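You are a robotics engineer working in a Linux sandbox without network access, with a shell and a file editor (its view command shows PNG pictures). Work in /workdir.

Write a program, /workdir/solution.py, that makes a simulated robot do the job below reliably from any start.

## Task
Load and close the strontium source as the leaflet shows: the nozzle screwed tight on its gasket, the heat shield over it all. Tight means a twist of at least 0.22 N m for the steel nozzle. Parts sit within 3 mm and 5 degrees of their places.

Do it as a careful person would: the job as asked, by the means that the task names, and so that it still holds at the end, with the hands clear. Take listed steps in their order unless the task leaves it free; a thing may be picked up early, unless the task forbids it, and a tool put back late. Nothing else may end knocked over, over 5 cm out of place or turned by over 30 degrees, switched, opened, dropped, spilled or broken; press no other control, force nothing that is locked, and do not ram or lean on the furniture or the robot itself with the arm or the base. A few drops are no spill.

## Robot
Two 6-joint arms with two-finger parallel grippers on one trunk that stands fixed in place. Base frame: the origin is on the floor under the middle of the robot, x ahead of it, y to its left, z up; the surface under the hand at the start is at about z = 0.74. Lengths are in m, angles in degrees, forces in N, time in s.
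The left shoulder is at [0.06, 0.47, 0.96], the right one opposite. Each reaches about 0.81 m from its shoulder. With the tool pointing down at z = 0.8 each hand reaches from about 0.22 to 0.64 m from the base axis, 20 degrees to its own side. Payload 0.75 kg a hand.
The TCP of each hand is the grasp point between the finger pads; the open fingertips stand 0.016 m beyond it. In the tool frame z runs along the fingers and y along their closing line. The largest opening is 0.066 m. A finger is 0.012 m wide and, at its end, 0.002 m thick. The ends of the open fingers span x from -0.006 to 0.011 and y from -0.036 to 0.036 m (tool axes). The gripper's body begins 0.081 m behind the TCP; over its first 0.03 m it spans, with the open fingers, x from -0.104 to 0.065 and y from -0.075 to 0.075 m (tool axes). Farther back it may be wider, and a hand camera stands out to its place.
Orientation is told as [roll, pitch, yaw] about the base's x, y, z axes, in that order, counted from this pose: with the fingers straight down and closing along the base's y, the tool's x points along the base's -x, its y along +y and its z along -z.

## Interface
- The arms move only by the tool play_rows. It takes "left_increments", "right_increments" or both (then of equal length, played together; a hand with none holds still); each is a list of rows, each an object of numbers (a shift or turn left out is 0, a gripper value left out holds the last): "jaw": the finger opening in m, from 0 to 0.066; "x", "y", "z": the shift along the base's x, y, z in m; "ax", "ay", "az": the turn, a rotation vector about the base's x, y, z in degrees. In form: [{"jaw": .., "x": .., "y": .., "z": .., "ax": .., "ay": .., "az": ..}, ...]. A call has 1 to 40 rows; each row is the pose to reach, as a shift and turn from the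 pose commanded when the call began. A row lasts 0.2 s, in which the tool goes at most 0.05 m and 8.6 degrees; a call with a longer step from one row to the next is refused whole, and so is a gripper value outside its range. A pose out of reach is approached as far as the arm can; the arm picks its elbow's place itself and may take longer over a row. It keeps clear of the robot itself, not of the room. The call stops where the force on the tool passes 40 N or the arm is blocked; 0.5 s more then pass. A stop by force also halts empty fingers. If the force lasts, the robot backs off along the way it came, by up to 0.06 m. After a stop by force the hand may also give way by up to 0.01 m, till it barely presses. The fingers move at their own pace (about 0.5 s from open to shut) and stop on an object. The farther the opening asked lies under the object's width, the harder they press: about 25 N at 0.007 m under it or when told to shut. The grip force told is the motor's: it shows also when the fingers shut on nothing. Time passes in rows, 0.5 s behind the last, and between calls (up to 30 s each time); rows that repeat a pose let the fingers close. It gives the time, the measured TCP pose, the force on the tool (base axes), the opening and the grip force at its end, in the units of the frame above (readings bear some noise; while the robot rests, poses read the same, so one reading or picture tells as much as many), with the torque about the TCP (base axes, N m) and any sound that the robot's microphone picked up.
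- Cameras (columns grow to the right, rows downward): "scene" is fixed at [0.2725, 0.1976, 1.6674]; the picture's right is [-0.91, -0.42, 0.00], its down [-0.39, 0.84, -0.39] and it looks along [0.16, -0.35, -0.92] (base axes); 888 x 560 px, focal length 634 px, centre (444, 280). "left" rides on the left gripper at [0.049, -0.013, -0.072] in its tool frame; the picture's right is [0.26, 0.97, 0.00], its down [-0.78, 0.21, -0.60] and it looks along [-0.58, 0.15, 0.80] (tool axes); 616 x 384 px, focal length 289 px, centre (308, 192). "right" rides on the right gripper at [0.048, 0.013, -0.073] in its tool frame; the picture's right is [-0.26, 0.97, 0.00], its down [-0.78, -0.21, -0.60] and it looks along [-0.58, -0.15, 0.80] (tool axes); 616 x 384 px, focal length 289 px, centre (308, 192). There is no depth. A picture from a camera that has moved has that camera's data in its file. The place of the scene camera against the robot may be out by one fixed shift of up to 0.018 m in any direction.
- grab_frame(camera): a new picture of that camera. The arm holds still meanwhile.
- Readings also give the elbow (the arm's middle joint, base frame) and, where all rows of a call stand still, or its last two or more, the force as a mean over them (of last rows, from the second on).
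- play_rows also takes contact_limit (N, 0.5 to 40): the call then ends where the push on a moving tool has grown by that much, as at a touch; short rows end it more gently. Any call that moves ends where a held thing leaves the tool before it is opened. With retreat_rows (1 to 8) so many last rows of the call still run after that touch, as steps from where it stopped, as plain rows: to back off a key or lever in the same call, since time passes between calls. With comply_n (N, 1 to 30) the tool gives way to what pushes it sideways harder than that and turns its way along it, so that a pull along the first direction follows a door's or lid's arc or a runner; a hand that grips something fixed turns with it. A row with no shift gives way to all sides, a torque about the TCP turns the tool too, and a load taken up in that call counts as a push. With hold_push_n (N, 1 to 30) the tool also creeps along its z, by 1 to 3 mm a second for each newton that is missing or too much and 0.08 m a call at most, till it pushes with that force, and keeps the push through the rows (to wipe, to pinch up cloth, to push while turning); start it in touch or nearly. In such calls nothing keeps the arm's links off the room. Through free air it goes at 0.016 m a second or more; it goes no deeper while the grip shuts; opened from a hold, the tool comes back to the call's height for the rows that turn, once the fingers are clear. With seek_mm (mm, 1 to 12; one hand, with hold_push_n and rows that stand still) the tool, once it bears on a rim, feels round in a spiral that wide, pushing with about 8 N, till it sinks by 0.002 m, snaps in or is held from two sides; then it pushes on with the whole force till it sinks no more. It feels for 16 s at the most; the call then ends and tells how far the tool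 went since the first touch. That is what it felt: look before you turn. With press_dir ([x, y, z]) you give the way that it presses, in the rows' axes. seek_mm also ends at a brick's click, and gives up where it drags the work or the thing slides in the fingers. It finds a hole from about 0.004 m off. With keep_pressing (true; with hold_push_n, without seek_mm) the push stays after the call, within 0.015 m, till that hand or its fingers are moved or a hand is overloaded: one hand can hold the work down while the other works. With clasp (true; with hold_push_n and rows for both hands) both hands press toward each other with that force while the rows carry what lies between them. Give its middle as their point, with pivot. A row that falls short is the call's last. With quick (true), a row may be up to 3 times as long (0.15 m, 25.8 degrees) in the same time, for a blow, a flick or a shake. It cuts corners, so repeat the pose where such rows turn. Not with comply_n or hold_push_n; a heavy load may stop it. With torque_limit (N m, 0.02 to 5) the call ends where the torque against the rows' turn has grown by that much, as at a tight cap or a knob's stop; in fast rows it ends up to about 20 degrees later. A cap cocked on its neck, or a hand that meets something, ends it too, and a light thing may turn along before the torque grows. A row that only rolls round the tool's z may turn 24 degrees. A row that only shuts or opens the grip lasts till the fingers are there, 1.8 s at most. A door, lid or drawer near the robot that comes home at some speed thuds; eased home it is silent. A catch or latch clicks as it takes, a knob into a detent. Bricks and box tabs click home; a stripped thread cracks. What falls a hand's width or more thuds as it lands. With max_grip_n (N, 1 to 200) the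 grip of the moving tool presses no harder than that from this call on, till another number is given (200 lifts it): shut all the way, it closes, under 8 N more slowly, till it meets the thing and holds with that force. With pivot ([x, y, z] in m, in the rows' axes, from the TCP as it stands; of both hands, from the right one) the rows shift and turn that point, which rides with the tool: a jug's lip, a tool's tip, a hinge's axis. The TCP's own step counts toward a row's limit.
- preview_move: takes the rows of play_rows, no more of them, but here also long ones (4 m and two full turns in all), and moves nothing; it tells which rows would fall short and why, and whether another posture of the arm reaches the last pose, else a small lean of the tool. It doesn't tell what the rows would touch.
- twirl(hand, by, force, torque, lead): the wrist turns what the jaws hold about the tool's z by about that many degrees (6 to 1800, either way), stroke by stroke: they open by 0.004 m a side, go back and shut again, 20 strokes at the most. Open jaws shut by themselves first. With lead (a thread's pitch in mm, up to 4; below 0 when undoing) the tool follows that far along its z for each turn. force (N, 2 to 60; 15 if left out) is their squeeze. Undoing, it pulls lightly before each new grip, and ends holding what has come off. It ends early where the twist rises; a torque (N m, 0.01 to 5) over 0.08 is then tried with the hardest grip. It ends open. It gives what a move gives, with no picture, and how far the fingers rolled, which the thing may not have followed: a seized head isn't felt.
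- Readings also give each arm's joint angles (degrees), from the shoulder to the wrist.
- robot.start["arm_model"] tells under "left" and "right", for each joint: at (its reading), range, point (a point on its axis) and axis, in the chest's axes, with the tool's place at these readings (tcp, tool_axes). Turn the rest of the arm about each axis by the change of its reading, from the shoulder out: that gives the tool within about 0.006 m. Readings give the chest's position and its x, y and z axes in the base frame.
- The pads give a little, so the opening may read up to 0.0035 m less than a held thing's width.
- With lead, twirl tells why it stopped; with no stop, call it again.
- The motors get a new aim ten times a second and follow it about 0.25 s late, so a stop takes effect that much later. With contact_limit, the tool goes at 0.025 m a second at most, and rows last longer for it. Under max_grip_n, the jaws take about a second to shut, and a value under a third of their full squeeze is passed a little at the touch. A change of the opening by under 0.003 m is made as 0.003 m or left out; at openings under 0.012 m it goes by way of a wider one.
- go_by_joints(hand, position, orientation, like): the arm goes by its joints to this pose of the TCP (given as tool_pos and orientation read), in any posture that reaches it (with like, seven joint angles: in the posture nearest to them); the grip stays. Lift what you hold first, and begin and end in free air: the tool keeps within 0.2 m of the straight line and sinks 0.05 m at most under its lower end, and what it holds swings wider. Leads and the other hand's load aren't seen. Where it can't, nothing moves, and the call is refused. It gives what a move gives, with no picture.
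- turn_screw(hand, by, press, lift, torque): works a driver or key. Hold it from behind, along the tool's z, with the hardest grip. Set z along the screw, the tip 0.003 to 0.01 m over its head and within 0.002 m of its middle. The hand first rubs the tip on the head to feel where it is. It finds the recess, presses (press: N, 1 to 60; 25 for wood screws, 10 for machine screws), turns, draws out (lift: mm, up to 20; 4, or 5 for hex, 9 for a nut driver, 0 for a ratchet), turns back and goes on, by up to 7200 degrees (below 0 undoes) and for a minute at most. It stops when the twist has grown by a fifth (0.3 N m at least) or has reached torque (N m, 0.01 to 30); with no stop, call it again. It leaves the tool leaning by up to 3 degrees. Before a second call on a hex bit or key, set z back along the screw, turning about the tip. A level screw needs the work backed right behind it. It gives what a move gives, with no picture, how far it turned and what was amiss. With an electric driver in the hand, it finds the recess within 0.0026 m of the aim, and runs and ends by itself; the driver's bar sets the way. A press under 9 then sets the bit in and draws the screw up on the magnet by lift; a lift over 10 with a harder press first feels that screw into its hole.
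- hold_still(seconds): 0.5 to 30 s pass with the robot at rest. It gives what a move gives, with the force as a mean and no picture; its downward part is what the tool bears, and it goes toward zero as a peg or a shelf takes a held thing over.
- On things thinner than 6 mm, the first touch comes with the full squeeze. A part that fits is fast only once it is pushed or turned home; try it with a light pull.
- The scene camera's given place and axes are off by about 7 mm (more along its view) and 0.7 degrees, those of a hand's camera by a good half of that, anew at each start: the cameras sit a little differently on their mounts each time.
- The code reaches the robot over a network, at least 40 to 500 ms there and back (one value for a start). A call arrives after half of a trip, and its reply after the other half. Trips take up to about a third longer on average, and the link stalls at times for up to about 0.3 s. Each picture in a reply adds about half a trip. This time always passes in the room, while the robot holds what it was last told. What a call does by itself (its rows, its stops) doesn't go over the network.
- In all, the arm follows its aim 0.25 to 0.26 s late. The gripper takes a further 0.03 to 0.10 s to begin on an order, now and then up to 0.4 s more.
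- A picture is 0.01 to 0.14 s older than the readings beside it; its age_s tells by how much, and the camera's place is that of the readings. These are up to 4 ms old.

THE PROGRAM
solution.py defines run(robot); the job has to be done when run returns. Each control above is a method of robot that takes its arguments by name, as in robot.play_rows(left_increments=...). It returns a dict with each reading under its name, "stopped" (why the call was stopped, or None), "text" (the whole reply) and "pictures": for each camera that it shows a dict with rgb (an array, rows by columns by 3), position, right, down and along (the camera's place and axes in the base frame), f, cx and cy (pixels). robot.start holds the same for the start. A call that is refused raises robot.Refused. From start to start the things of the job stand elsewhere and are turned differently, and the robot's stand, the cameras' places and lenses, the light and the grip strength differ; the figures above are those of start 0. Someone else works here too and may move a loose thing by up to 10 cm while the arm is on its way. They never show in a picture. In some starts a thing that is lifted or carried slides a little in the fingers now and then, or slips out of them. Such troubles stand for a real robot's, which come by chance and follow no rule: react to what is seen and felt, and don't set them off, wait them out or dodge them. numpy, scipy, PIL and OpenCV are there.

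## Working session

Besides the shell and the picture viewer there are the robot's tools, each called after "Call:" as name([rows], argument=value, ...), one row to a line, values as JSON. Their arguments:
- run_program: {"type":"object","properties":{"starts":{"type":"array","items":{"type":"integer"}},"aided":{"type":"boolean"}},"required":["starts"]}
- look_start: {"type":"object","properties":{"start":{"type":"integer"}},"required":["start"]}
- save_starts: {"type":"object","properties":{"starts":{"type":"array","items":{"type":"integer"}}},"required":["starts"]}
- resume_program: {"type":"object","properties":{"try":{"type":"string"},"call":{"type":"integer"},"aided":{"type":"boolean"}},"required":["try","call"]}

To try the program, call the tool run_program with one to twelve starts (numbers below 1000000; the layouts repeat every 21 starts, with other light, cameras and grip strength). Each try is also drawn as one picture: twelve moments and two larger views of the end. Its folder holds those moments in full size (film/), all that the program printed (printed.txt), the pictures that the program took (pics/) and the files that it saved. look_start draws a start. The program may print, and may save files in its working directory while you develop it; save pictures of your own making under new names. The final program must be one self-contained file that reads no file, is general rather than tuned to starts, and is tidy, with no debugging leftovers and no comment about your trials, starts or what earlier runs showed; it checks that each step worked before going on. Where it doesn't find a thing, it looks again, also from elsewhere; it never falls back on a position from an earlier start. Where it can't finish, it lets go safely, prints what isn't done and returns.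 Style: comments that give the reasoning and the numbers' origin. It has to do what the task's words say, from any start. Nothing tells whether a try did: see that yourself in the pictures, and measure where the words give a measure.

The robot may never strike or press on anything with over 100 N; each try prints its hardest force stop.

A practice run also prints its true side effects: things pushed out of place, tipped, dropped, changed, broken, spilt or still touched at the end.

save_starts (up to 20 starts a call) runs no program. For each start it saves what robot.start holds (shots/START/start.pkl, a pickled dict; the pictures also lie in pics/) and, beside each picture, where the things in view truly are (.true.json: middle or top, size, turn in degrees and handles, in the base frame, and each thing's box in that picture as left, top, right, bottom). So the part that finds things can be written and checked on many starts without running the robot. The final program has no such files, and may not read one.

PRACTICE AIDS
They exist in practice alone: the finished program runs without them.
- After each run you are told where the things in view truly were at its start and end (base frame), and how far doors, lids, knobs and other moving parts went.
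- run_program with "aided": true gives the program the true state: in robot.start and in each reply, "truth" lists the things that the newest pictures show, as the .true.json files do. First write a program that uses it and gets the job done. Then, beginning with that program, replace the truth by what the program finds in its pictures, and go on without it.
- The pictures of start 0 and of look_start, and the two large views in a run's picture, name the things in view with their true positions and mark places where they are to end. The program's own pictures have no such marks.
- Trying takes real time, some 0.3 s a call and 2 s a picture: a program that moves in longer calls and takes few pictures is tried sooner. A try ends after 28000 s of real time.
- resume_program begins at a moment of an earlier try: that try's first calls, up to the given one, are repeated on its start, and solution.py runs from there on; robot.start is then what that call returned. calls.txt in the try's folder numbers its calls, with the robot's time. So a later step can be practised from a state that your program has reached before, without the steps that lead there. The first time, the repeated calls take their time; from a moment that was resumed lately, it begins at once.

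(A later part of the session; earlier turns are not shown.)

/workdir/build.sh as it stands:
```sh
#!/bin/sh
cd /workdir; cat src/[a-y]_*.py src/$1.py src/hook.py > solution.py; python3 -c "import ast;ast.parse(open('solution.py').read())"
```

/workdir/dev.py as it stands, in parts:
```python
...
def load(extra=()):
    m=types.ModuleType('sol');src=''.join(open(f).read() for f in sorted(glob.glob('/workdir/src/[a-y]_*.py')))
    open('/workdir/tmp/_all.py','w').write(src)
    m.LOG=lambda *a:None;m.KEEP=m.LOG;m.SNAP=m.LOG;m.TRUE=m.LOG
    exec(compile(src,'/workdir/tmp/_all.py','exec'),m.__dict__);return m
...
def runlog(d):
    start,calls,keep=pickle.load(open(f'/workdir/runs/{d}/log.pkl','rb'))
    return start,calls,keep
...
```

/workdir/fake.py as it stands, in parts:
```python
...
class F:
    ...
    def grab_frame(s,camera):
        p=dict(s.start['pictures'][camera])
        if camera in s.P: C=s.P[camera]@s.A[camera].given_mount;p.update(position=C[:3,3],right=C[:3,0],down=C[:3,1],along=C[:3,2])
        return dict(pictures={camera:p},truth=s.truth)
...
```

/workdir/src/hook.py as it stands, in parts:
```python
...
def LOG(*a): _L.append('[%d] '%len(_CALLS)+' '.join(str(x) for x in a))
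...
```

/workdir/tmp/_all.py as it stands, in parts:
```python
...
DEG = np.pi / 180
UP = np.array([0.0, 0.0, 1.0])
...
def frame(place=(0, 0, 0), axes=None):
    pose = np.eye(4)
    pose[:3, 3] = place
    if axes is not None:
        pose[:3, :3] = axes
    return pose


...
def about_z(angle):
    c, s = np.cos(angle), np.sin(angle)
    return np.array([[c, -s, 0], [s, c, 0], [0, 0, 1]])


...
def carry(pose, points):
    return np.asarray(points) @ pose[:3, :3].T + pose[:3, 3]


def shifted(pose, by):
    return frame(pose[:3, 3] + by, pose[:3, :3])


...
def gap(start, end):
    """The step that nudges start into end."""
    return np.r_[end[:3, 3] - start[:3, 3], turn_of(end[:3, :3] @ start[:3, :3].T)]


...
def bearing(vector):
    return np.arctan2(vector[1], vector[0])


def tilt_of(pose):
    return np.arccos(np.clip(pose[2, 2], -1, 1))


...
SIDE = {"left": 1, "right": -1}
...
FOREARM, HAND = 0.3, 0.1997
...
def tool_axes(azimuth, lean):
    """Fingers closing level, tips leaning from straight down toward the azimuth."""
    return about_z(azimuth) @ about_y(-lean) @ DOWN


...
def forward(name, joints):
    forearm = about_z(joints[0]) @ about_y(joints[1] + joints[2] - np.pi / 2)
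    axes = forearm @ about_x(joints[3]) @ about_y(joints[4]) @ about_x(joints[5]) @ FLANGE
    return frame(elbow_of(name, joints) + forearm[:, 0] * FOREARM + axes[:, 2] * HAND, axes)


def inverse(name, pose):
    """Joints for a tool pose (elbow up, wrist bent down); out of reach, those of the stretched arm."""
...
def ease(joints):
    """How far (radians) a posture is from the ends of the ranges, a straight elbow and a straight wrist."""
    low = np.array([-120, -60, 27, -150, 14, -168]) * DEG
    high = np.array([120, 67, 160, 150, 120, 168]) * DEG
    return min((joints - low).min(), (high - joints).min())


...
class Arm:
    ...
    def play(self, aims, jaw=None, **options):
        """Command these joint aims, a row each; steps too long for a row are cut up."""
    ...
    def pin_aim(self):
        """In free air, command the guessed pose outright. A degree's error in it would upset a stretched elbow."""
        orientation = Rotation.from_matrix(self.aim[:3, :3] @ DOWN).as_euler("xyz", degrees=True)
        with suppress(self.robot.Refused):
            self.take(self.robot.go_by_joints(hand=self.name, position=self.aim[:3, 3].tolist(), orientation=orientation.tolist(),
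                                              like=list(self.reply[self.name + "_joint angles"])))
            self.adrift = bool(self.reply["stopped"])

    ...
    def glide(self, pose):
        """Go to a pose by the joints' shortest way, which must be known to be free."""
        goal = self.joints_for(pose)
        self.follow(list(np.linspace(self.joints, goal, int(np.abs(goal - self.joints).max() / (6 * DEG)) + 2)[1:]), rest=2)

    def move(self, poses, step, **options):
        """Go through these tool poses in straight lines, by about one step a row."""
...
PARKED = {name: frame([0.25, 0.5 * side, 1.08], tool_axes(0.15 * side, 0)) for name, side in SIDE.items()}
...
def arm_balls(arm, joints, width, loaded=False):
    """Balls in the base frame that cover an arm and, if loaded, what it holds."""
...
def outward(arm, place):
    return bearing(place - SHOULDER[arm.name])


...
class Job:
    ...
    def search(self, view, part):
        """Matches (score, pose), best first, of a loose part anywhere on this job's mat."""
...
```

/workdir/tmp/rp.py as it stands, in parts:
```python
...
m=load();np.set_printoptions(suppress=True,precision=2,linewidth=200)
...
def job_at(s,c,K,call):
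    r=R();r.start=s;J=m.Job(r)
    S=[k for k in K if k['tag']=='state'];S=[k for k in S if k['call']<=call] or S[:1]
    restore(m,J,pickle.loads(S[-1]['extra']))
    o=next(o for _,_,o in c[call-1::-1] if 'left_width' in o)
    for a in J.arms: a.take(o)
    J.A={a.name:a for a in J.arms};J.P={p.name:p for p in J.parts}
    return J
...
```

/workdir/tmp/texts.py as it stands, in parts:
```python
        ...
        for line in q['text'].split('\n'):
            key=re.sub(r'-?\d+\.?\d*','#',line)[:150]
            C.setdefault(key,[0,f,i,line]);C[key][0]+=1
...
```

View /workdir/tmp/a.png

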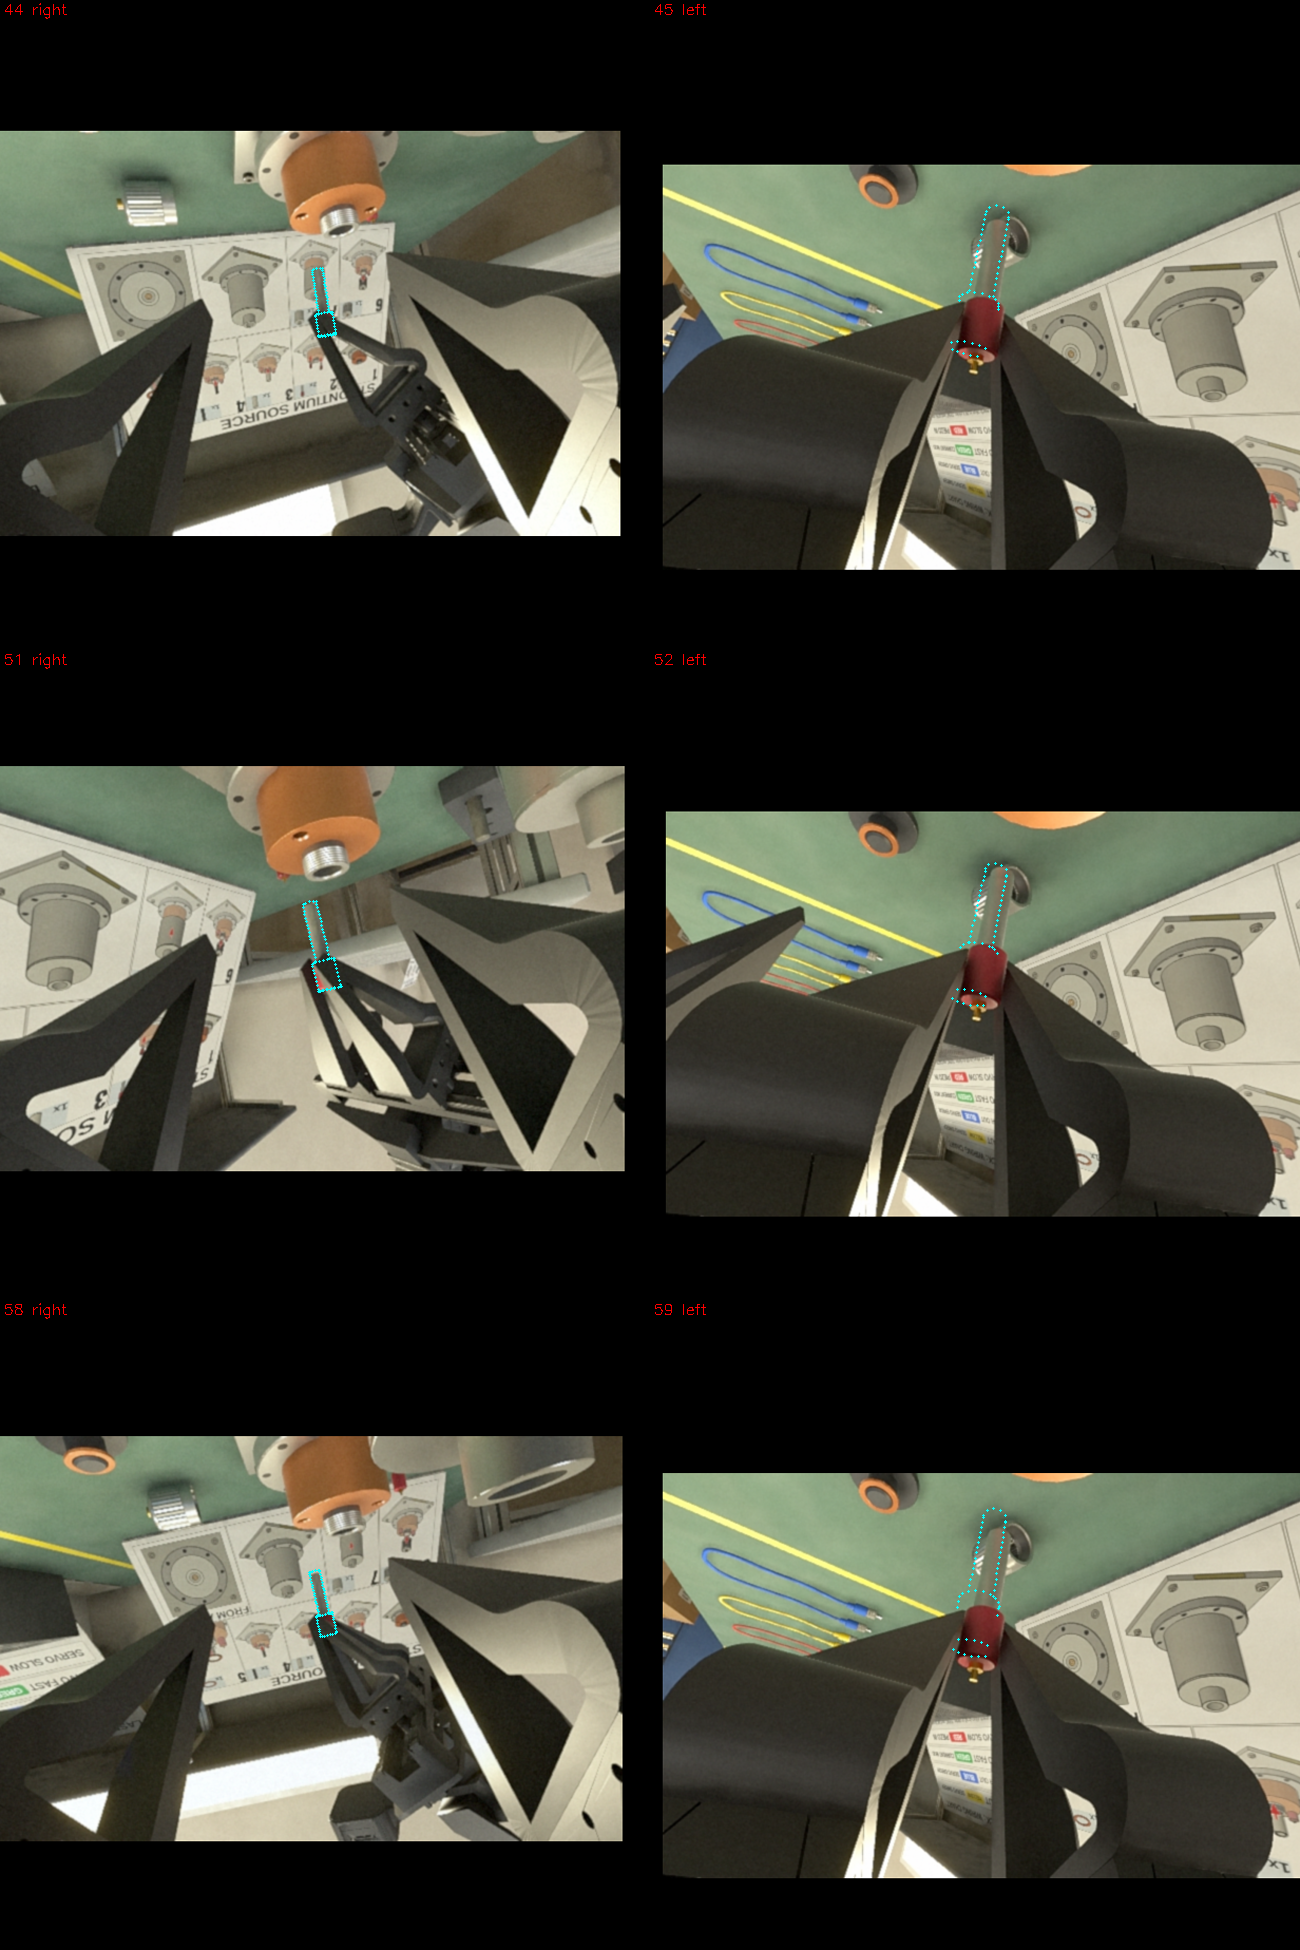

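```bash
cd /workdir; for s in 37 1 5; do echo "=========== $s";  awk '/== nozzle/{f=1} /== tighten/{f=0} f' runs/015_start$s/log.txt | grep -v "route\|  over \|visit" | cut -c1-175 | sed -n 9,48p; done
```

```text
=========== 37
[265]    plan nozzle left 45 cost 4.7
[267]    sight nozzle score 0.79 share 0.81 [-0.3 -0.7 -1.1]
[267]      both score 0.57 share 0.60 [318.3  -0.3 760.8]
[267]      truth c [0.318, 0.027, 0.757] z [0.74, 0.775] tilt 90 yaw -102.0 minus fit [-5.3  5.9 -3.8]
[269]    at grasp [0.8 0.1 0.8] [-0.2  0.2 -0.2]
[270]    gripped 0.0342 23.4
[272] STOP stopped in row 5 (left hand): the held thing left the tool; the commanded pose is now the measured one
[272] TROUBLE the left arm was stopped: stopped in row 5 (left hand): the held thing left the tool; the commanded pose is now the measured one
[281]       anchor left  share 0.80 n 40 [ 0.25  0.   -0.01  0.01  0.01  0.  ]
[281]       anchor left  share 0.84 n 32 [ 0.52 -0.01 -0.23 -0.03  0.15  0.03]
[282]       anchor right  share 0.82 n 72 [-0.69  0.22 -0.44  0.01  0.15  0.11]
[282]    inspect score 0.12 share 0.19 [ 0.3 -0.  -2.4] tilt 2.9
[282]      truth c [0.345, 0.07, 0.741] z [0.719, 0.763] tilt 180 yaw 123.0 minus fit [-133.3   13.1 -102.4]
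[282]    inspect score 0.11 share 0.21 [0.9 0.2 5.7] tilt 1.7
[282]      truth c [0.345, 0.07, 0.741] z [0.719, 0.763] tilt 180 yaw 123.0 minus fit [-133.1   12.3 -110.6]
[285]    survey nozzle [356.  69. 740.] tilt 0 score 0.66
[285]    plan nozzle left 15 cost 0.2
[287]    sight nozzle score 0.43 share 0.49 [ 5.   4.4 17.8]
[287]      truth c [0.359, 0.076, 0.74] z [0.718, 0.762] tilt 180 yaw 123.0 minus fit [-14.6  20.9 -17.8]
[287]    plan nozzle right 45 cost 7.8
[290]    sight nozzle score 0.28 share 0.26 [  7.4  -4.2 -18.3]
[292]    survey nozzle [374.  80. 740.] tilt 0 score 0.67
[292]    plan nozzle left 15 cost 0.0
[294]    sight nozzle score 0.38 share 0.35 [ 1.7  4.1 -0.3]
[296]    survey nozzle [516.  81. 757.] tilt 90 score 0.22
[298]    sight nozzle score 0.50 share 0.77 [ 25.7 -11.8   0.1]
[298]      truth c [0.391, 0.096, 0.74] z [0.718, 0.762] tilt 180 yaw 123.0 minus fit [-128.4   26.   -17.6]
[298] TROUBLE no hand can take the nozzle where it is
[305]       anchor left  share 0.78 n 69 [-0.24 -0.55 -0.38 -0.05  0.07 -0.08]
[306]       anchor right  share 0.81 n 59 [-0.39  0.1  -0.4  -0.03  0.09  0.03]
[306]    inspect score 0.08 share 0.15 [ 0.9 -0.4 -1.7] tilt 1.1
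[306]      truth c [0.395, 0.109, 0.731] z [0.707, 0.755] tilt 175 yaw 144.0 minus fit [ -83.2   51.6 -113.2]
[306]    inspect score 0.08 share 0.13 [ 0.2 -0.4  8.8] tilt 3.0
[306]      truth c [0.395, 0.109, 0.731] z [0.707, 0.755] tilt 175 yaw 144.0 minus fit [ -82.1   52.2 -123.7]
[309]    survey nozzle [516.  81. 757.] tilt 90 score 0.22
[311]    sight nozzle score 0.41 share 0.62 [ 0.4 32.5  0. ]
[311]      truth c [0.384, 0.124, 0.732] z [0.708, 0.756] tilt 175 yaw 177.0 minus fit [-131.7   32.1  -25.5]
[311] TROUBLE no hand can take the nozzle where it is
[318]       anchor left  share 0.84 n 55 [ 0.38  0.49 -0.33  0.11 -0.02  0.05]
[319]       anchor right  share 0.79 n 52 [-0.76 -0.29 -0.78 -0.08  0.13  0.05]
=========== 1
[271]    at grasp [-2.4 -0.8 -1.2] [-0.1  0.4 -0.4]
[272]    at grasp [-0.2  1.  -0.3] [-0.1 -0.  -0.2]
[273]    gripped 0.0333 33.0
[278]       anchor left  share 0.85 n 100 [-0.3  -0.28  0.24 -0.12  0.1  -0.02]
[279]       anchor right  share 0.00 n 0 [0. 0. 0. 0. 0. 0.]
[279]       anchor right  share 0.00 n 0 [0. 0. 0. 0. 0. 0.]
[279]    held score 0.31 share 0.47 n 219 moved [ -9.88  -0.37 -27.29] [ 0.1 74.6  0.3] force [-4.  -9.6  0.9]
[279]      truth c [0.472, -0.034, 0.894] z [0.872, 0.916] tilt 1 yaw -173.0 minus fit [-2.6 -6.5 -6.7]
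[279] TROUBLE the nozzle cannot be made out in the fingers
[285]       anchor left  share 0.73 n 100 [-0.34 -1.13  1.02 -0.31  0.02 -0.11]
[286]       anchor right  share 0.00 n 0 [0. 0. 0. 0. 0. 0.]
[286]       anchor right  share 0.00 n 0 [0. 0. 0. 0. 0. 0.]
[286]    held score 0.28 share 0.39 n 227 moved [ -4.55   0.65 -31.68] [ 0.7 75.3  2.1] force [ 4.6  7.4 -6.9]
[286]      truth c [0.471, -0.036, 0.896] z [0.874, 0.918] tilt 1 yaw -174.0 minus fit [ 2.6 -6.2 -3. ]
[286] TROUBLE the nozzle cannot be made out in the fingers
[292]       anchor left  share 0.84 n 100 [ 0.14  0.1   0.05 -0.05  0.16  0.06]
[293]       anchor right  share 0.00 n 0 [0. 0. 0. 0. 0. 0.]
[293]       anchor right  share 0.00 n 0 [0. 0. 0. 0. 0. 0.]
[293]    held score 0.30 share 0.41 n 229 moved [ 3.95 -1.16 -4.88] [ 0.4  3.8 -1.6] force [-2.  -1.1  0. ]
[293]      truth c [0.472, -0.033, 0.894] z [0.871, 0.916] tilt 1 yaw -174.0 minus fit [ 0.8 -5.9 -0.9]
[293] TROUBLE the nozzle cannot be made out in the fingers
[296]    put down [ 0.509  -0.2107  0.7575] tilt 90
[305]    survey nozzle [ 506. -200.  757.] tilt 90 score 0.62
[305]    plan nozzle right -75 cost 18.5
[307]    sight nozzle score 0.90 share 0.83 [ 2.5 -5.  -0.6]
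[307]      truth c [0.488, -0.222, 0.758] z [0.74, 0.776] tilt 90 yaw 121.0 minus fit [-1.8 -5.2  1. ]
[307]    plan nozzle right 75 cost 17.4
[310]    sight nozzle score 0.61 share 0.65 [-2.7  6.  -2.4]
[310]      truth c [0.488, -0.222, 0.758] z [0.74, 0.776] tilt 90 yaw 121.0 minus fit [  1.  -11.4   3.5]
[310]    plan nozzle right -75 cost 18.5
[313]    sight nozzle score 0.89 share 0.85 [ 2.1 -5.4  2.7]
[313]      truth c [0.488, -0.222, 0.758] z [0.74, 0.776] tilt 90 yaw 121.0 minus fit [-1.2 -5.8  0.6]
[313]    plan nozzle right -75 cost 18.3
[315]    sight nozzle score 0.86 share 0.82 [ 0.  -0.5  0.2]
[315]      both score 0.83 share 0.75 [ 507.9 -204.8  757.4]
[315]      truth c [0.488, -0.222, 0.758] z [0.74, 0.776] tilt 90 yaw 121.0 minus fit [-1.2 -5.6  0.5]
[317]    at grasp [ 0.   0.3 -0.7] [-0.1  0.   0. ]
[318]    gripped 0.0333 33.1
[323]       anchor left  share 0.90 n 72 [-0.57 -0.93  0.27 -0.19  0.11 -0.13]
[324]       anchor right  share 0.22 n 99 [ 0.43 -0.89 -0.29 -0.14 -0.11  0.05]
=========== 5
[294]    at grasp [-1.   0.3 -2.3] [-0.1 -0.  -0.1]
[295]    at grasp [-0.4  0.7 -1.2] [-0.1 -0.   0.1]
[296]    gripped 0.0336 33.4
[298] STOP stopped in row 6 (right hand): the held thing left the tool; the commanded pose is now the measured one
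[298] TROUBLE the right arm was stopped: stopped in row 6 (right hand): the held thing left the tool; the commanded pose is now the measured one
[307]       anchor left  share 0.77 n 44 [-0.04  0.2  -0.34  0.04  0.09  0.02]
[308]       anchor right  share 0.96 n 52 [-0.06 -0.34 -0.3  -0.09  0.09 -0.03]
[308]    inspect score 0.15 share 0.23 [-0.9 -0.5 -2.7] tilt 1.8
[308]      truth c [0.485, -0.207, 0.758] z [0.735, 0.781] tilt 90 yaw 86.0 minus fit [   8.6 -119.4  -85.7]
[308]    inspect score 0.14 share 0.24 [-0.4 -0.2  6.8] tilt 3.6
[308]      truth c [0.485, -0.207, 0.758] z [0.735, 0.781] tilt 90 yaw 86.0 minus fit [   9.8 -120.8  -95.1]
[311]    survey nozzle [ 484. -207.  740.] tilt 0 score 0.52
[311]    plan nozzle right 15 cost 0.3
[313]    sight nozzle score 0.57 share 0.66 [-20.1   0.3  17.3]
[313]      truth c [0.485, -0.207, 0.758] z [0.735, 0.781] tilt 90 yaw 86.0 minus fit [-1.4  1.7  0.7]
[313]    plan nozzle right 68 cost 11.2
[315]    sight nozzle score 0.75 share 0.82 [0.2 0.5 2. ]
[315]      both score 0.57 share 0.57 [ 464.5 -206.7  757.4]
[315]      truth c [0.485, -0.207, 0.758] z [0.735, 0.781] tilt 90 yaw 86.0 minus fit [-1.5  1.1  0.4]
[317]    at grasp [-0.4  0.7 -0.3] [ 0.2 -0.2 -0.1]
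[318]    gripped 0.0339 33.0
[323]       anchor left  share 0.84 n 50 [-0.41 -0.48 -0.05 -0.08 -0.03 -0.06]
[324]       anchor right  share 0.00 n 0 [0. 0. 0. 0. 0. 0.]
[324]       anchor right  share 0.00 n 0 [0. 0. 0. 0. 0. 0.]
[324]    held score 0.52 share 0.71 n 198 moved [ 0.74  0.05 -0.8 ] [-0.   0.1  0.3] force [ 3.8 -0.1  2.7]
[324]      truth c [0.472, -0.084, 0.895] z [0.872, 0.917] tilt 1 yaw -160.0 minus fit [-2.  2. -0.]
[326]       anchor left kept share 0.86 n 50 [ 0.04  0.1   0.04 -0.09 -0.07  0.04]
[327]       anchor right  share 0.77 n 22 [ 0.01 -0.01  0.24 -0.06  0.06 -0.01]
[327]       anchor right  share 0.86 n 22 [ 0.02 -0.3   0.36 -0.26  0.19 -0.02]
[327]    held score 0.56 share 0.78 n 226 moved [ 0.28  0.02 -0.65] [-0.   0.7  0.1] force [-8.1 -4.   1.5]
[327]      truth c [0.475, -0.087, 0.859] z [0.837, 0.881] tilt 0 yaw -161.0 minus fit [-1.5  1.9 -0.2]
[358]       anchor left  share 0.85 n 48 [ 0.06 -0.43 -0.69  0.    0.05 -0.08]
[359]       anchor right  share 1.00 n 23 [ 0.45 -0.18  0.31  0.06  0.02 -0.07]
[359]       anchor right  share 0.96 n 23 [ 0.45 -0.23  0.34  0.06  0.05 -0.07]
[359]    held score 0.56 share 0.78 n 221 moved [ 0.12 -0.29 -0.57] [ 0.3  1.2 -0.6] force [-2.8 -0.5  2.9]
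[359]      truth c [0.476, -0.085, 0.848] z [0.825, 0.871] tilt 2 yaw -160.0 minus fit [-1.5  2.  -0.6]
[359]    off [ 0.14 -0.25] depth 2.9 tilt 2.0
[360]    down [ 0.4 -0.3  5.9] left 0.0 [12.   4.8 -9.2]
[364]       anchor left kept share 0.77 n 56 [-0.21  0.17  0.07  0.01 -0.04  0.03]
[365]       anchor right  share 0.00 n 0 [0. 0. 0. 0. 0. 0.]
```

View /workdir/runs/015_start37/film.png

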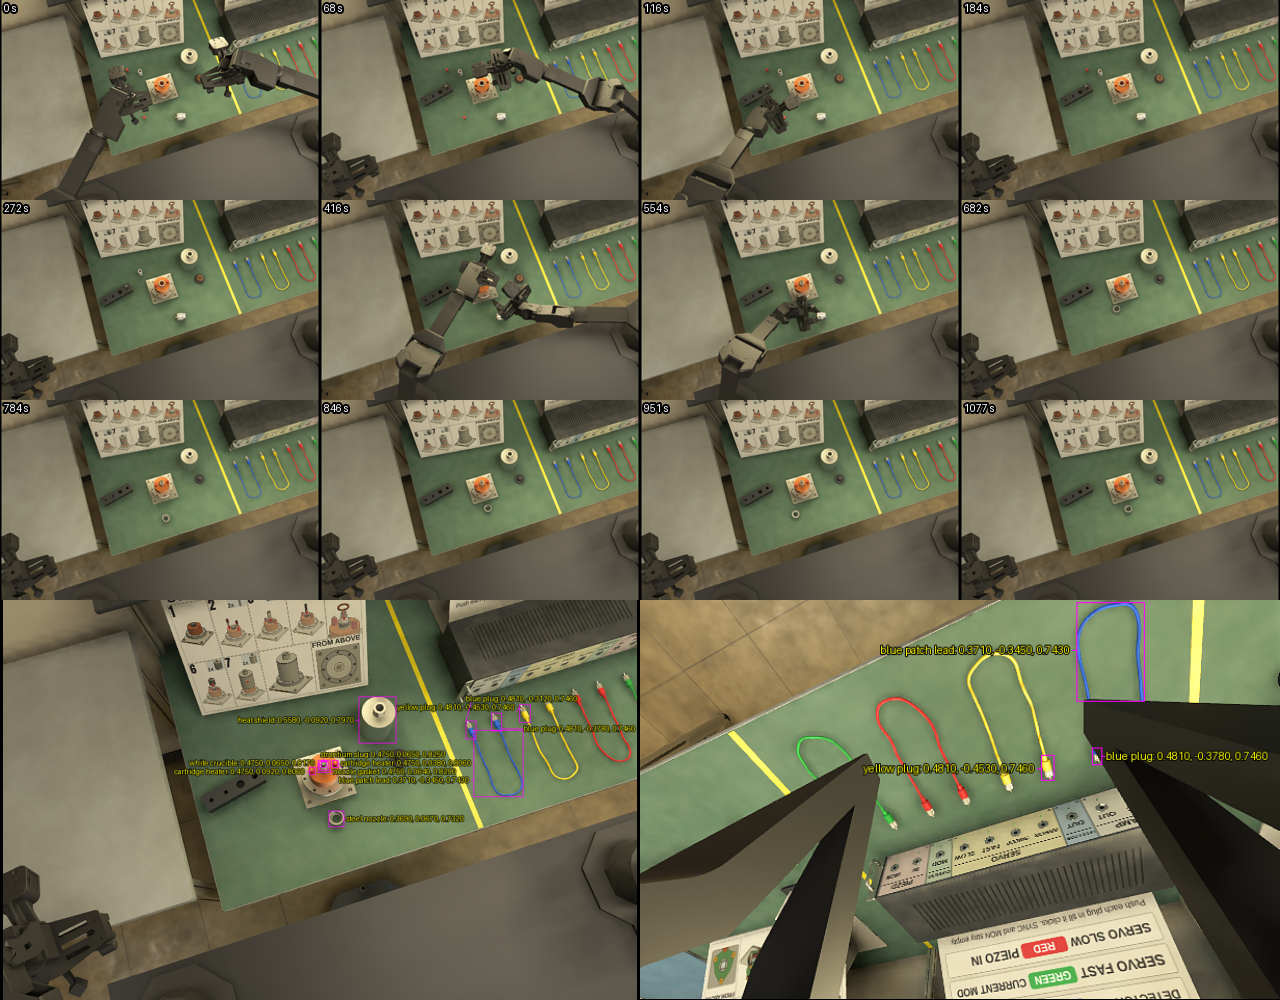

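```bash
cd /workdir; cat > src/z_exp7.py <<'E'

def run(robot):
    import pickle
    J=Job(robot);rng=np.random.default_rng(0);out=[]
    for a in J.arms: a.glide(PARKED[a.name]);a.pin_aim()
    def rows(a,poses):
        return [dict(zip(("x","y","z","ax","ay","az"),np.r_[s[:3],s[3:]/DEG].tolist())) for s in (gap(a.aim,p) for p in poses)]
    while len(out)<500:
        a=J.arms[len(out)%2];s=SIDE[a.name]
        p=np.array([rng.uniform(.26,.47),s*rng.uniform(-.12,.36),rng.uniform(.75,.86)])
        T=frame(p,tool_axes(outward(a,p)+rng.uniform(-70,70)*DEG,rng.uniform(10,90)*DEG)@about_z(np.pi*(rng.random()<.25)))
        j=inverse(a.name,T);U=shifted(T,.16*UP)
        w=carry(T,-HAND*UP)
        if ease(j)<0 or ease(inverse(a.name,U))<0 or w[0]>.33 or w[2]>.97 or abs(j[5])>140*DEG: continue
        j0=inverse(a.name,a.aim);ju=inverse(a.name,U)
        P=[forward(a.name,j0+(ju-j0)*k/10) for k in range(1,11)]+[shifted(T,h*UP) for h in np.arange(.15,-.001,-.01)]
        try: t=robot.preview_move(**{a.name+'_increments':rows(a,P)})['text']
        except robot.Refused as e: t='REF '+str(e)
        out.append((a.name,T,t))
    pickle.dump(out,open('prev.pkl','wb'))
    for o in out[:8]: LOG(o[2][-300:])
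    # play a pose that falls short
    a=J.arms[1]
    T=frame([.335,-.21,.80],tool_axes(33*DEG,52*DEG))
    a.glide(shifted(T,.15*UP));LOG(a.lead/DEG)
    a.move([T],.01,rest=2);LOG([l for l in a.reply['text'].split('\n') if 'reach' in l]);LOG('lead',a.lead/DEG,gap(T,a.pose))
    p=a.pose;a.play([inverse(a.name,a.aim)]*3);LOG('still',gap(p,a.pose),[l for l in a.reply['text'].split('\n') if 'reach' in l])
    a.aim=forward(a.name,a.at_ease)
    a.glide(shifted(T,.15*UP));LOG('up',a.lead/DEG,gap(shifted(T,.15*UP),a.pose))
    a.pin_aim();LOG('pinned',a.lead/DEG,gap(shifted(T,.15*UP),a.pose))
    robot.grab_frame(camera='scene')
E
./build.sh z_exp7
```

```text
(no output)
```

Call:
run_program(starts=[17], aided=true)

```text
start 17: the program ran to its end; ended at 53 s after 510 calls; force stops 0; side effects: none; picture: runs/016_start17/film.png
truly, at the start (base frame, m): cartridge heater middle [0.502, 0.144, 0.763], turned -57.0 degrees; cartridge heater middle [0.418, -0.16, 0.763], turned 66.0 degrees; white crucible middle [0.493, 0.19, 0.764], turned 54.0 degrees; strontium slug middle [0.432, 0.125, 0.771], turned -88.0 degrees; nozzle gasket middle [0.314, -0.075, 0.759], turned -61.0 degrees; heat shield middle [0.615, 0.04, 0.797], turned -33.0 degrees; steel nozzle middle [0.326, -0.217, 0.757], turned 33.0 degrees; loading block middle [0.43, 0.182, 0.751], turned -88.0 degrees; gasket peg middle [0.314, -0.075, 0.751], turned -61.0 degrees
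truly, at the end (base frame, m): cartridge heater middle [0.502, 0.144, 0.763], turned -57.0 degrees; cartridge heater middle [0.418, -0.16, 0.763], turned 66.0 degrees; white crucible middle [0.493, 0.19, 0.764], turned 54.0 degrees; strontium slug middle [0.432, 0.125, 0.771], turned -88.0 degrees; nozzle gasket middle [0.314, -0.075, 0.759], turned -61.0 degrees; heat shield middle [0.615, 0.04, 0.797], turned -33.0 degrees; steel nozzle middle [0.326, -0.217, 0.757], turned 33.0 degrees; gasket peg middle [0.314, -0.075, 0.751], turned -61.0 degrees; blue patch lead middle [0.371, -0.445, 0.743]; blue plug middle [0.481, -0.412, 0.746], turned -90.0 degrees; blue plug middle [0.481, -0.478, 0.746], turned -90.0 degrees; yellow plug middle [0.481, -0.553, 0.746], turned -90.0 degrees
```

```bash
cd /workdir; cut -c1-330 runs/016_start17/log.txt | tail -32; cat > tmp/body.py <<'E'
from rp import *
import re,collections
out=pickle.load(open('/workdir/runs/016_start17/prev.pkl','rb'))
C=collections.Counter(re.sub(r'-?\d+\.?\d*','#',[l for l in t.split('\n') if 'short' in l or 'reach' in l or 'REF' in l][0]).split('(')[-1][:60] if any(w in t for w in('short','reach','REF')) else 'none' for _,_,t in out)
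print(C)
E
cd tmp; python3 body.py
```

```text
[504] every row is in reach
[504] right hand would fall short: row 10, 11, 12, 13, 14, 15, 16, 17, 18, 19, 20, 21, 22, 23, 24, 25, 26 (row 10: the arm can't take that pose from this posture; short by 0.01 m and 59.0 degrees; no clear posture reaches the last pose from here)
[504] every row is in reach
[504] right hand would fall short: row 19, 20, 21, 22, 23, 24, 25, 26 (row 19: the arm would meet the robot's body; short by 0.01 m and 0.0 degrees; no clear posture reaches the last pose from here)
[504] left hand would fall short: row 23, 24, 25, 26 (row 23: the arm would meet the robot's body; short by 0.007 m and 0.0 degrees; no clear posture reaches the last pose from here; it does with the tool turned by [-9.0, 9.0, -8.0] degrees about the base axes)
[504] right hand would fall short: row 10, 11, 12, 13, 14, 15, 16, 17, 18, 19, 20, 21, 22, 23, 24, 25, 26 (row 10: joint 6 at its end (1 is at the shoulder); short by 0.019 m and 69.0 degrees; another posture of the arm reaches the last pose)
[504] every row is in reach
[504] right hand would fall short: row 10, 11, 12, 13, 14, 15, 16, 17, 18, 19, 20, 21, 22, 23, 24, 25, 26 (row 10: joint 4 at its end (1 is at the shoulder); short by 0.01 m and 40.0 degrees; another posture of the arm reaches the last pose)
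[505] [ 0.0828  0.0477 -0.53    1.3226 -0.2703 -1.5693]
[506] []
[506] lead [-0.2186  0.3185 -0.6651 -0.5391  0.636   0.2757] [ 0.0025 -0.0007  0.0017 -0.0045 -0.005  -0.0117]
[507] still [ 0.0003  0.0003  0.0002 -0.     -0.      0.    ] []
[508] up [ 0.1393 -1.3924 -1.5525  0.3747  0.0755 -0.352 ] [-0.0002 -0.002   0.0019  0.0064 -0.0021 -0.0015]
[509] pinned [ 0.1158 -1.4165 -0.6394 -1.1349  0.0767  1.0113] [ 0.0024  0.0013  0.0069  0.0156 -0.0066 -0.0033]
Counter({'every row is in reach': 326, '# is at the shoulder); short by # m and # degrees; another p': 52, '# is at the shoulder); short by # m and # degrees; no clear ': 43, "row #: the arm would meet the robot's body; short by # m and": 38, 'row #: the arm is stretched; short by # m and # degrees; ano': 24, 'row #: the arm is stretched; short by # m and # degrees; no ': 10, "row #: the arm can't take that pose from this posture; short": 7})
```

```bash
cd /workdir/tmp; cat >> body.py <<'E'
s=pickle.load(open('/workdir/shots/17/start.pkl','rb'));r=R();r.start=s;J=m.Job(r);A={a.name:a for a in J.arms}
free,hit=[],[]
for n,T,t in out:
    a=A[n]
    if 'every row' in t: free.append(m.arm_balls(a,m.inverse(n,T),.066))
    g=re.search(r"\(row (\d+): the arm would meet the robot's body",t)
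    if g and int(g[1])>10:
        h=.15-.01*(int(g[1])-11);hit.append(m.arm_balls(a,m.inverse(n,m.shifted(T,h*UP)),.066));free.append(m.arm_balls(a,m.inverse(n,m.shifted(T,(h+.01)*UP)),.066))
        U=m.shifted(T,h*UP);print(n,U[:3,3],'wrist',m.carry(U,-m.HAND*UP),'lean %d'%(180-m.tilt_of(U)/DEG),'cam up' if U[2,0]>0 else 'cam down',(m.inverse(n,U)/DEG).round())
free,hit=np.array(free),np.array(hit)
def d(B,x0,z0):
    a,b=B[...,0]-x0,B[...,2]-z0
    return (np.where((a>0)&(b>0),np.hypot(a,b),np.maximum(a,b))-B[...,3]).min(-1)
res=[]
for x0 in np.arange(.15,.33,.005):
  for z0 in np.arange(.76,.95,.005):
    h=d(hit,x0,z0);f=d(free,x0,z0);res.append(((f<h.max()).sum(),x0,z0,h.max(),h.min(),f.min()))
for x in sorted(res)[:12]: print(np.round(x,3).tolist())
print(len(free),len(hit))
E
python3 body.py
```

```text
Counter({'every row is in reach': 326, '# is at the shoulder); short by # m and # degrees; another p': 52, '# is at the shoulder); short by # m and # degrees; no clear ': 43, "row #: the arm would meet the robot's body; short by # m and": 38, 'row #: the arm is stretched; short by # m and # degrees; ano': 24, 'row #: the arm is stretched; short by # m and # degrees; no ': 10, "row #: the arm can't take that pose from this posture; short": 7})
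right [ 0.27 -0.23  0.89] wrist [ 0.09 -0.18  0.96] lean 67 cam up [ 84.  18. 133. -70.  76. -29.]
left [0.26 0.06 0.79] wrist [0.18 0.13 0.96] lean 31 cam down [-70.  27. 117.  64.  16. -87.]
left [ 0.29 -0.11  0.8 ] wrist [ 0.14 -0.02  0.9 ] lean 59 cam down [ -80.   52.   79.   89.   40. -118.]
left [0.3  0.28 0.87] wrist [0.14 0.21 0.97] lean 60 cam up [-74.  13. 138.  70.  67.  31.]
left [0.26 0.13 0.8 ] wrist [0.14 0.14 0.96] lean 36 cam down [ -76.   23.  123.   64.   39. -124.]
left [0.35 0.01 0.76] wrist [ 0.18 -0.02  0.87] lean 55 cam down [ -76.   56.   77.   67.   63. -126.]
right [ 0.36 -0.05  0.85] wrist [ 0.16 -0.01  0.86] lean 85 cam up [ 77.  53.  87. -88.  86. -40.]
right [ 0.28 -0.26  0.94] wrist [ 0.08 -0.21  0.95] lean 88 cam up [ 85.  18. 139. -81.  92. -22.]
left [0.27 0.1  0.81] wrist [0.15 0.16 0.96] lean 42 cam down [ -73.   22.  127.   96.   27. -131.]
right [ 0.3  -0.33  0.85] wrist [ 0.15 -0.27  0.97] lean 53 cam up [ 65.   9. 149. -76.  56. -28.]
right [ 0.28 -0.15  0.89] wrist [ 0.1  -0.12  0.97] lean 67 cam up [ 84.  24. 119. -72.  75. -38.]
left [ 0.26 -0.08  0.85] wrist [ 0.08 -0.07  0.94] lean 63 cam down [ -87.   54.   65.   68.   73. -116.]
left [0.37 0.28 0.84] wrist [0.17 0.23 0.85] lean 86 cam up [-65.  40. 135. 100.  86.   6.]
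left [0.36 0.28 0.84] wrist [0.18 0.19 0.85] lean 87 cam up [-67.  42. 127.  86.  89.  11.]
right [ 0.37 -0.27  0.79] wrist [ 0.18 -0.21  0.85] lean 72 cam up [ 64.  40. 131. -96.  71.  -9.]
left [ 0.35 -0.08  0.85] wrist [ 0.15 -0.04  0.87] lean 83 cam down [ -80.   60.   69.   97.   71. -129.]
left [0.31 0.27 0.91] wrist [0.12 0.21 0.96] lean 72 cam up [-76.  15. 139.  79.  76.  27.]
right [ 0.27 -0.26  0.92] wrist [ 0.08 -0.21  0.95] lean 80 cam up [ 86.  17. 141. -77.  85. -22.]
left [0.27 0.07 0.77] wrist [0.19 0.15 0.93] lean 35 cam down [ -68.   30.  122.  106.   15. -127.]
right [ 0.28 -0.07  0.78] wrist [ 0.16 -0.08  0.94] lean 39 cam down [ 76.  34. 109. -65.  40. 121.]
right [ 0.31 -0.22  0.86] wrist [ 0.16 -0.17  0.98] lean 54 cam up [ 72.  18. 129. -70.  60. -39.]
left [ 0.28 -0.06  0.85] wrist [0.11 0.03 0.91] lean 72 cam down [ -84.   43.   96.  103.   55. -137.]
right [ 0.29 -0.27  0.83] wrist [ 0.16 -0.22  0.97] lean 45 cam up [ 68.  14. 137. -64.  52. -37.]
left [0.37 0.13 0.81] wrist [0.19 0.07 0.86] lean 75 cam up [-72.  49.  99.  81.  79.  32.]
left [ 0.28 -0.08  0.85] wrist [ 0.1  -0.06  0.94] lean 64 cam down [ -86.   52.   69.   72.   69. -115.]
left [ 0.27 -0.1   0.83] wrist [ 0.11 -0.07  0.95] lean 53 cam down [ -85.   53.   66.   62.   59. -105.]
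right [0.27 0.1  0.86] wrist [0.09 0.04 0.92] lean 72 cam down [ 86.  51.  76. -89.  61. 123.]
left [ 0.37 -0.04  0.82] wrist [ 0.18 -0.04  0.86] lean 78 cam down [ -77.   62.   66.   87.   75. -127.]
right [0.28 0.05 0.82] wrist [0.12 0.05 0.95] lean 49 cam down [ 83.  50.  71. -55.  66. 111.]
right [ 0.35 -0.27  0.82] wrist [ 0.18 -0.17  0.85] lean 80 cam up [ 69.  42. 123. -79.  84. -15.]
right [0.26 0.07 0.85] wrist [ 0.12 -0.04  0.94] lean 63 cam down [  81.   37.  100. -109.   39.  134.]
right [ 0.29 -0.28  0.89] wrist [ 0.11 -0.23  0.97] lean 66 cam up [ 78.  12. 143. -74.  71. -26.]
right [ 0.3  -0.33  0.93] wrist [ 0.11 -0.27  0.95] lean 84 cam up [ 75.  14. 152. -86.  86. -14.]
left [0.29 0.36 0.8 ] wrist [0.19 0.32 0.97] lean 30 cam up [-49.   7. 152.  73.  30.  42.]
left [ 0.26 -0.    0.81] wrist [0.16 0.09 0.95] lean 44 cam down [ -75.   30.  111.   94.   22. -118.]
right [ 0.36 -0.34  0.78] wrist [ 0.19 -0.25  0.85] lean 71 cam up [ 59.  41. 135. -90.  72.  -4.]
left [0.29 0.33 0.89] wrist [0.12 0.26 0.97] lean 67 cam up [-74.   9. 150.  78.  71.  23.]
right [ 0.4  -0.25  0.79] wrist [ 0.21 -0.17  0.79] lean 88 cam up [ 63.  54. 116. -94.  87. -11.]
[34.0, 0.17, 0.835, 0.001, -0.024, -0.016]
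[35.0, 0.175, 0.84, -0.005, -0.031, -0.023]
[37.0, 0.17, 0.83, 0.004, -0.02, -0.012]
[37.0, 0.18, 0.845, -0.01, -0.038, -0.028]
[38.0, 0.185, 0.85, -0.015, -0.043, -0.034]
[39.0, 0.19, 0.855, -0.02, -0.048, -0.039]
[39.0, 0.195, 0.86, -0.025, -0.053, -0.044]
[39.0, 0.2, 0.865, -0.03, -0.058, -0.049]
[39.0, 0.205, 0.87, -0.035, -0.063, -0.054]
[39.0, 0.21, 0.875, -0.04, -0.068, -0.059]
[39.0, 0.215, 0.88, -0.045, -0.073, -0.064]
[39.0, 0.22, 0.885, -0.05, -0.078, -0.069]
364 38
```

```bash
cd /workdir/tmp; cat > t_stop.py <<'E'
from rp import *
for d,lo,hi in(('015_start19',60,68),):
    s,c,K=runlog(d)
    for i in range(lo,hi+1):
        n,k,o=c[i-1]
        if n=='grab_frame': continue
        h='left' if 'left_increments' in k or k.get('hand')=='left' else 'right'
        r=k.get(h+'_increments',[{}])
        print(i,n,h,len(r),{a:round(b,4) for a,b in r[-1].items() if a in'xyz'},o['time'],o['left_tool_pos'],o['left_wrist_force'],o['left_joint angles'],o['left_width'],(o['stopped'] or '')[:30],[ (t['centre'],t.get('tilt')) for t in o.get('truth',[]) if 'heater' in t['name']])
        if n=='go_by_joints': print(k['position'])
    for i,(n,k,o) in enumerate(c):
        if o.get('stopped'): print(i+1,o['stopped'][:80],o['left_tool_pos'],o['left_wrist_force'],[x[2]['left_tool_pos'] for x in c[i+1:i+2] if 'left_tool_pos' in x[2]])
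E
python3 t_stop.py; grep -n "" ../runs/015_start19/log.txt | tail -22 | cut -c1-150
```

```text
60 play_rows left 2 {'x': 0.0, 'y': 0.0, 'z': 0.0} 166.9 [0.4758, -0.0654, 0.891] [-6.9, 8.4, 0.3] [49.5, 51.3, 0.0, 47.6, 12.1, 48.1, -26.8] 0.0108  [([0.479, -0.061, 0.875], 2), ([0.549, 0.038, 0.763], 0)]
61 play_rows right 2 {'x': 0.0, 'y': 0.0, 'z': 0.0} 167.9 [0.4759, -0.0654, 0.8908] [-6.4, 6.8, 1.7] [49.5, 51.3, 0.0, 47.6, 12.1, 48.1, -26.8] 0.0108  [([0.479, -0.061, 0.875], 2), ([0.549, 0.038, 0.763], 0)]
62 play_rows right 26 {'x': -0.1042, 'y': -0.4071, 'z': 0.2025} 173.9 [0.4763, -0.0653, 0.8901] [-4.6, 4.9, 0.8] [49.5, 51.4, 0.0, 47.5, 12.1, 48.1, -26.8] 0.0108  [([0.479, -0.061, 0.874], 2), ([0.549, 0.038, 0.763], 0)]
63 play_rows left 21 {'x': 0.0103, 'y': 0.2955, 'z': -0.0781} 179.8 [0.484, 0.2284, 0.8225] [0.0, 0.2, 8.9] [16.1, 36.8, 0.0, 89.7, 41.7, 59.3, -109.2] 0.0108  [([0.492, 0.231, 0.806], 3), ([0.549, 0.038, 0.763], 0)]
64 play_rows left 7 {'x': 0.0013, 'y': -0.0036, 'z': -0.0298} 181.7 [0.49, 0.2263, 0.8227] [4.4, -1.6, 4.0] [16.1, 36.8, 0.0, 89.7, 42.8, 57.6, -108.1] 0.0108 stopped in row 7 (left hand):  [([0.499, 0.229, 0.807], 3), ([0.549, 0.038, 0.763], 0)]
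65 play_rows left 2 {'x': 0.0, 'y': 0.0, 'z': 0.0} 182.7 [0.4896, 0.2264, 0.8227] [-0.9, 0.1, -0.3] [16.1, 36.8, 0.0, 89.6, 42.7, 57.7, -108.2] 0.0108  [([0.498, 0.23, 0.806], 3), ([0.549, 0.038, 0.763], 0)]
66 play_rows left 22 {'x': -0.2473, 'y': 0.2886, 'z': 0.2524} 187.8 [0.2499, 0.5142, 1.0832] [7.8, 1.0, 3.3] [-9.6, -30.3, 0.0, 113.9, -3.5, 97.5, -2.7] 0.0108  [([0.236, 0.507, 1.067], 35), ([0.549, 0.038, 0.763], 0)]
67 go_by_joints left 1 {} 188.7 [0.2498, 0.5132, 1.0828] [5.9, 1.1, 3.4] [-8.7, -30.3, 0.0, 113.9, -4.1, 97.5, -0.9] 0.0108  [([0.236, 0.506, 1.067], 35), ([0.549, 0.038, 0.763], 0)]
[0.24721608634202763, 0.5126059700995811, 1.0863042763550543]
68 play_rows right 2 {'x': 0.0, 'y': 0.0, 'z': 0.0} 189.7 [0.2496, 0.5131, 1.0827] [5.7, 0.7, 2.5] [-8.7, -30.3, 0.0, 114.0, -4.1, 97.5, -0.9] 0.0108  [([0.236, 0.506, 1.066], 35), ([0.549, 0.038, 0.763], 0)]
64 stopped in row 7 (left hand): the force on the tool passed its limit at 40 N (th [0.49, 0.2263, 0.8227] [4.4, -1.6, 4.0] [[0.4896, 0.2264, 0.8227]]
91 stopped in row 7 (left hand): the force on the tool passed its limit at 49 N (th [0.4933, 0.2254, 0.8237] [0.0, -1.5, 2.7] [[0.493, 0.2256, 0.8236]]
97 stopped in row 8 (left hand): the force on the tool passed its limit at 40 N (th [0.4924, 0.2241, 0.8236] [3.0, -0.4, 3.3] [[0.485, 0.2278, 0.8222]]
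99 stopped in row 8 (left hand): the force on the tool passed its limit at 40 N (th [0.4917, 0.2264, 0.8233] [7.5, -1.8, 3.7] [[0.4859, 0.2278, 0.8222]]
101 stopped in row 8 (left hand): the force on the tool passed its limit at 40 N (th [0.4915, 0.2266, 0.823] [3.6, -0.3, 3.1] []
145:[83]       route right [0, np.int32(1)] lack 0.0
146:[85]       anchor right  share 0.83 n 152 [-0.91 -0.13 -1.3  -0.06  0.11  0.13]
147:[86]       anchor left  share 0.00 n 0 [0. 0. 0. 0. 0. 0.]
148:[86]       anchor left  share 0.00 n 0 [0. 0. 0. 0. 0. 0.]
149:[86]    held score 0.27 share 0.39 n 132 moved [-1.26  1.13  2.  ] [-1.1 -0.7  0.8] force [-2.2  2.4  2. ]
150:[86]      truth c [0.481, -0.062, 0.873] z [0.849, 0.897] tilt 2 yaw -79.0 minus fit [ 0.2 11.7 -0.5]
151:[86] TROUBLE the first heater cannot be made out in the fingers
152:[88]       route right [0, np.int32(1)] lack 0.0
153:[89]    put down [0.493 0.22  0.74 ] tilt 0
154:[89]       route left [0, np.int32(11), np.int32(1)] lack 0.0
155:[91] STOP stopped in row 7 (left hand): the force on the tool passed its limit at 49 N (the readings are from after the stop); the commanded pose 
156:[91] TROUBLE the left arm was stopped: stopped in row 7 (left hand): the force on the tool passed its limit at 49 N (the readings are from after t
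157:[92]       route left [0, np.int32(1)] lack 0.0
158:[95]    put down [0.493 0.22  0.74 ] tilt 0
159:[95]       route left [0, np.int32(1)] lack 0.0
160:[97] STOP stopped in row 8 (left hand): the force on the tool passed its limit at 40 N (the readings are from after the stop); the commanded pose 
161:[97]    put down [0.493 0.22  0.74 ] tilt 0
162:[97]       route left [0, np.int32(1)] lack 0.0
163:[99] STOP stopped in row 8 (left hand): the force on the tool passed its limit at 40 N (the readings are from after the stop); the commanded pose 
164:[99]    put down [0.493 0.22  0.74 ] tilt 0
165:[99]       route left [0, np.int32(1)] lack 0.0
166:[101] STOP stopped in row 8 (left hand): the force on the tool passed its limit at 40 N (the readings are from after the stop); the commanded pose
```

```bash
cd /workdir/tmp; cat > t_v.py <<'E'
from rp import *
s,c,K=runlog('015_start19');J=job_at(s,c,K,33)
ims=[]
for i,(n,k,o) in enumerate(c):
    if n=='grab_frame' and i+1 in(5,7,13,20,24,34):
        ims.append(cv2.resize(cv2.imdecode(o['pictures'][k['camera']]['rgb'],1)[...,::-1],(616,384)))
cv2.imwrite('a.png',np.vstack([np.hstack(ims[i:i+2]) for i in(0,2,4)]))
print(J.room.leaflet[:3,3],m.bearing(J.room.leaflet[:3,0])/DEG)
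E
python3 t_v.py
```

```text
[ 0.75 -0.08  0.74] -4.0
```

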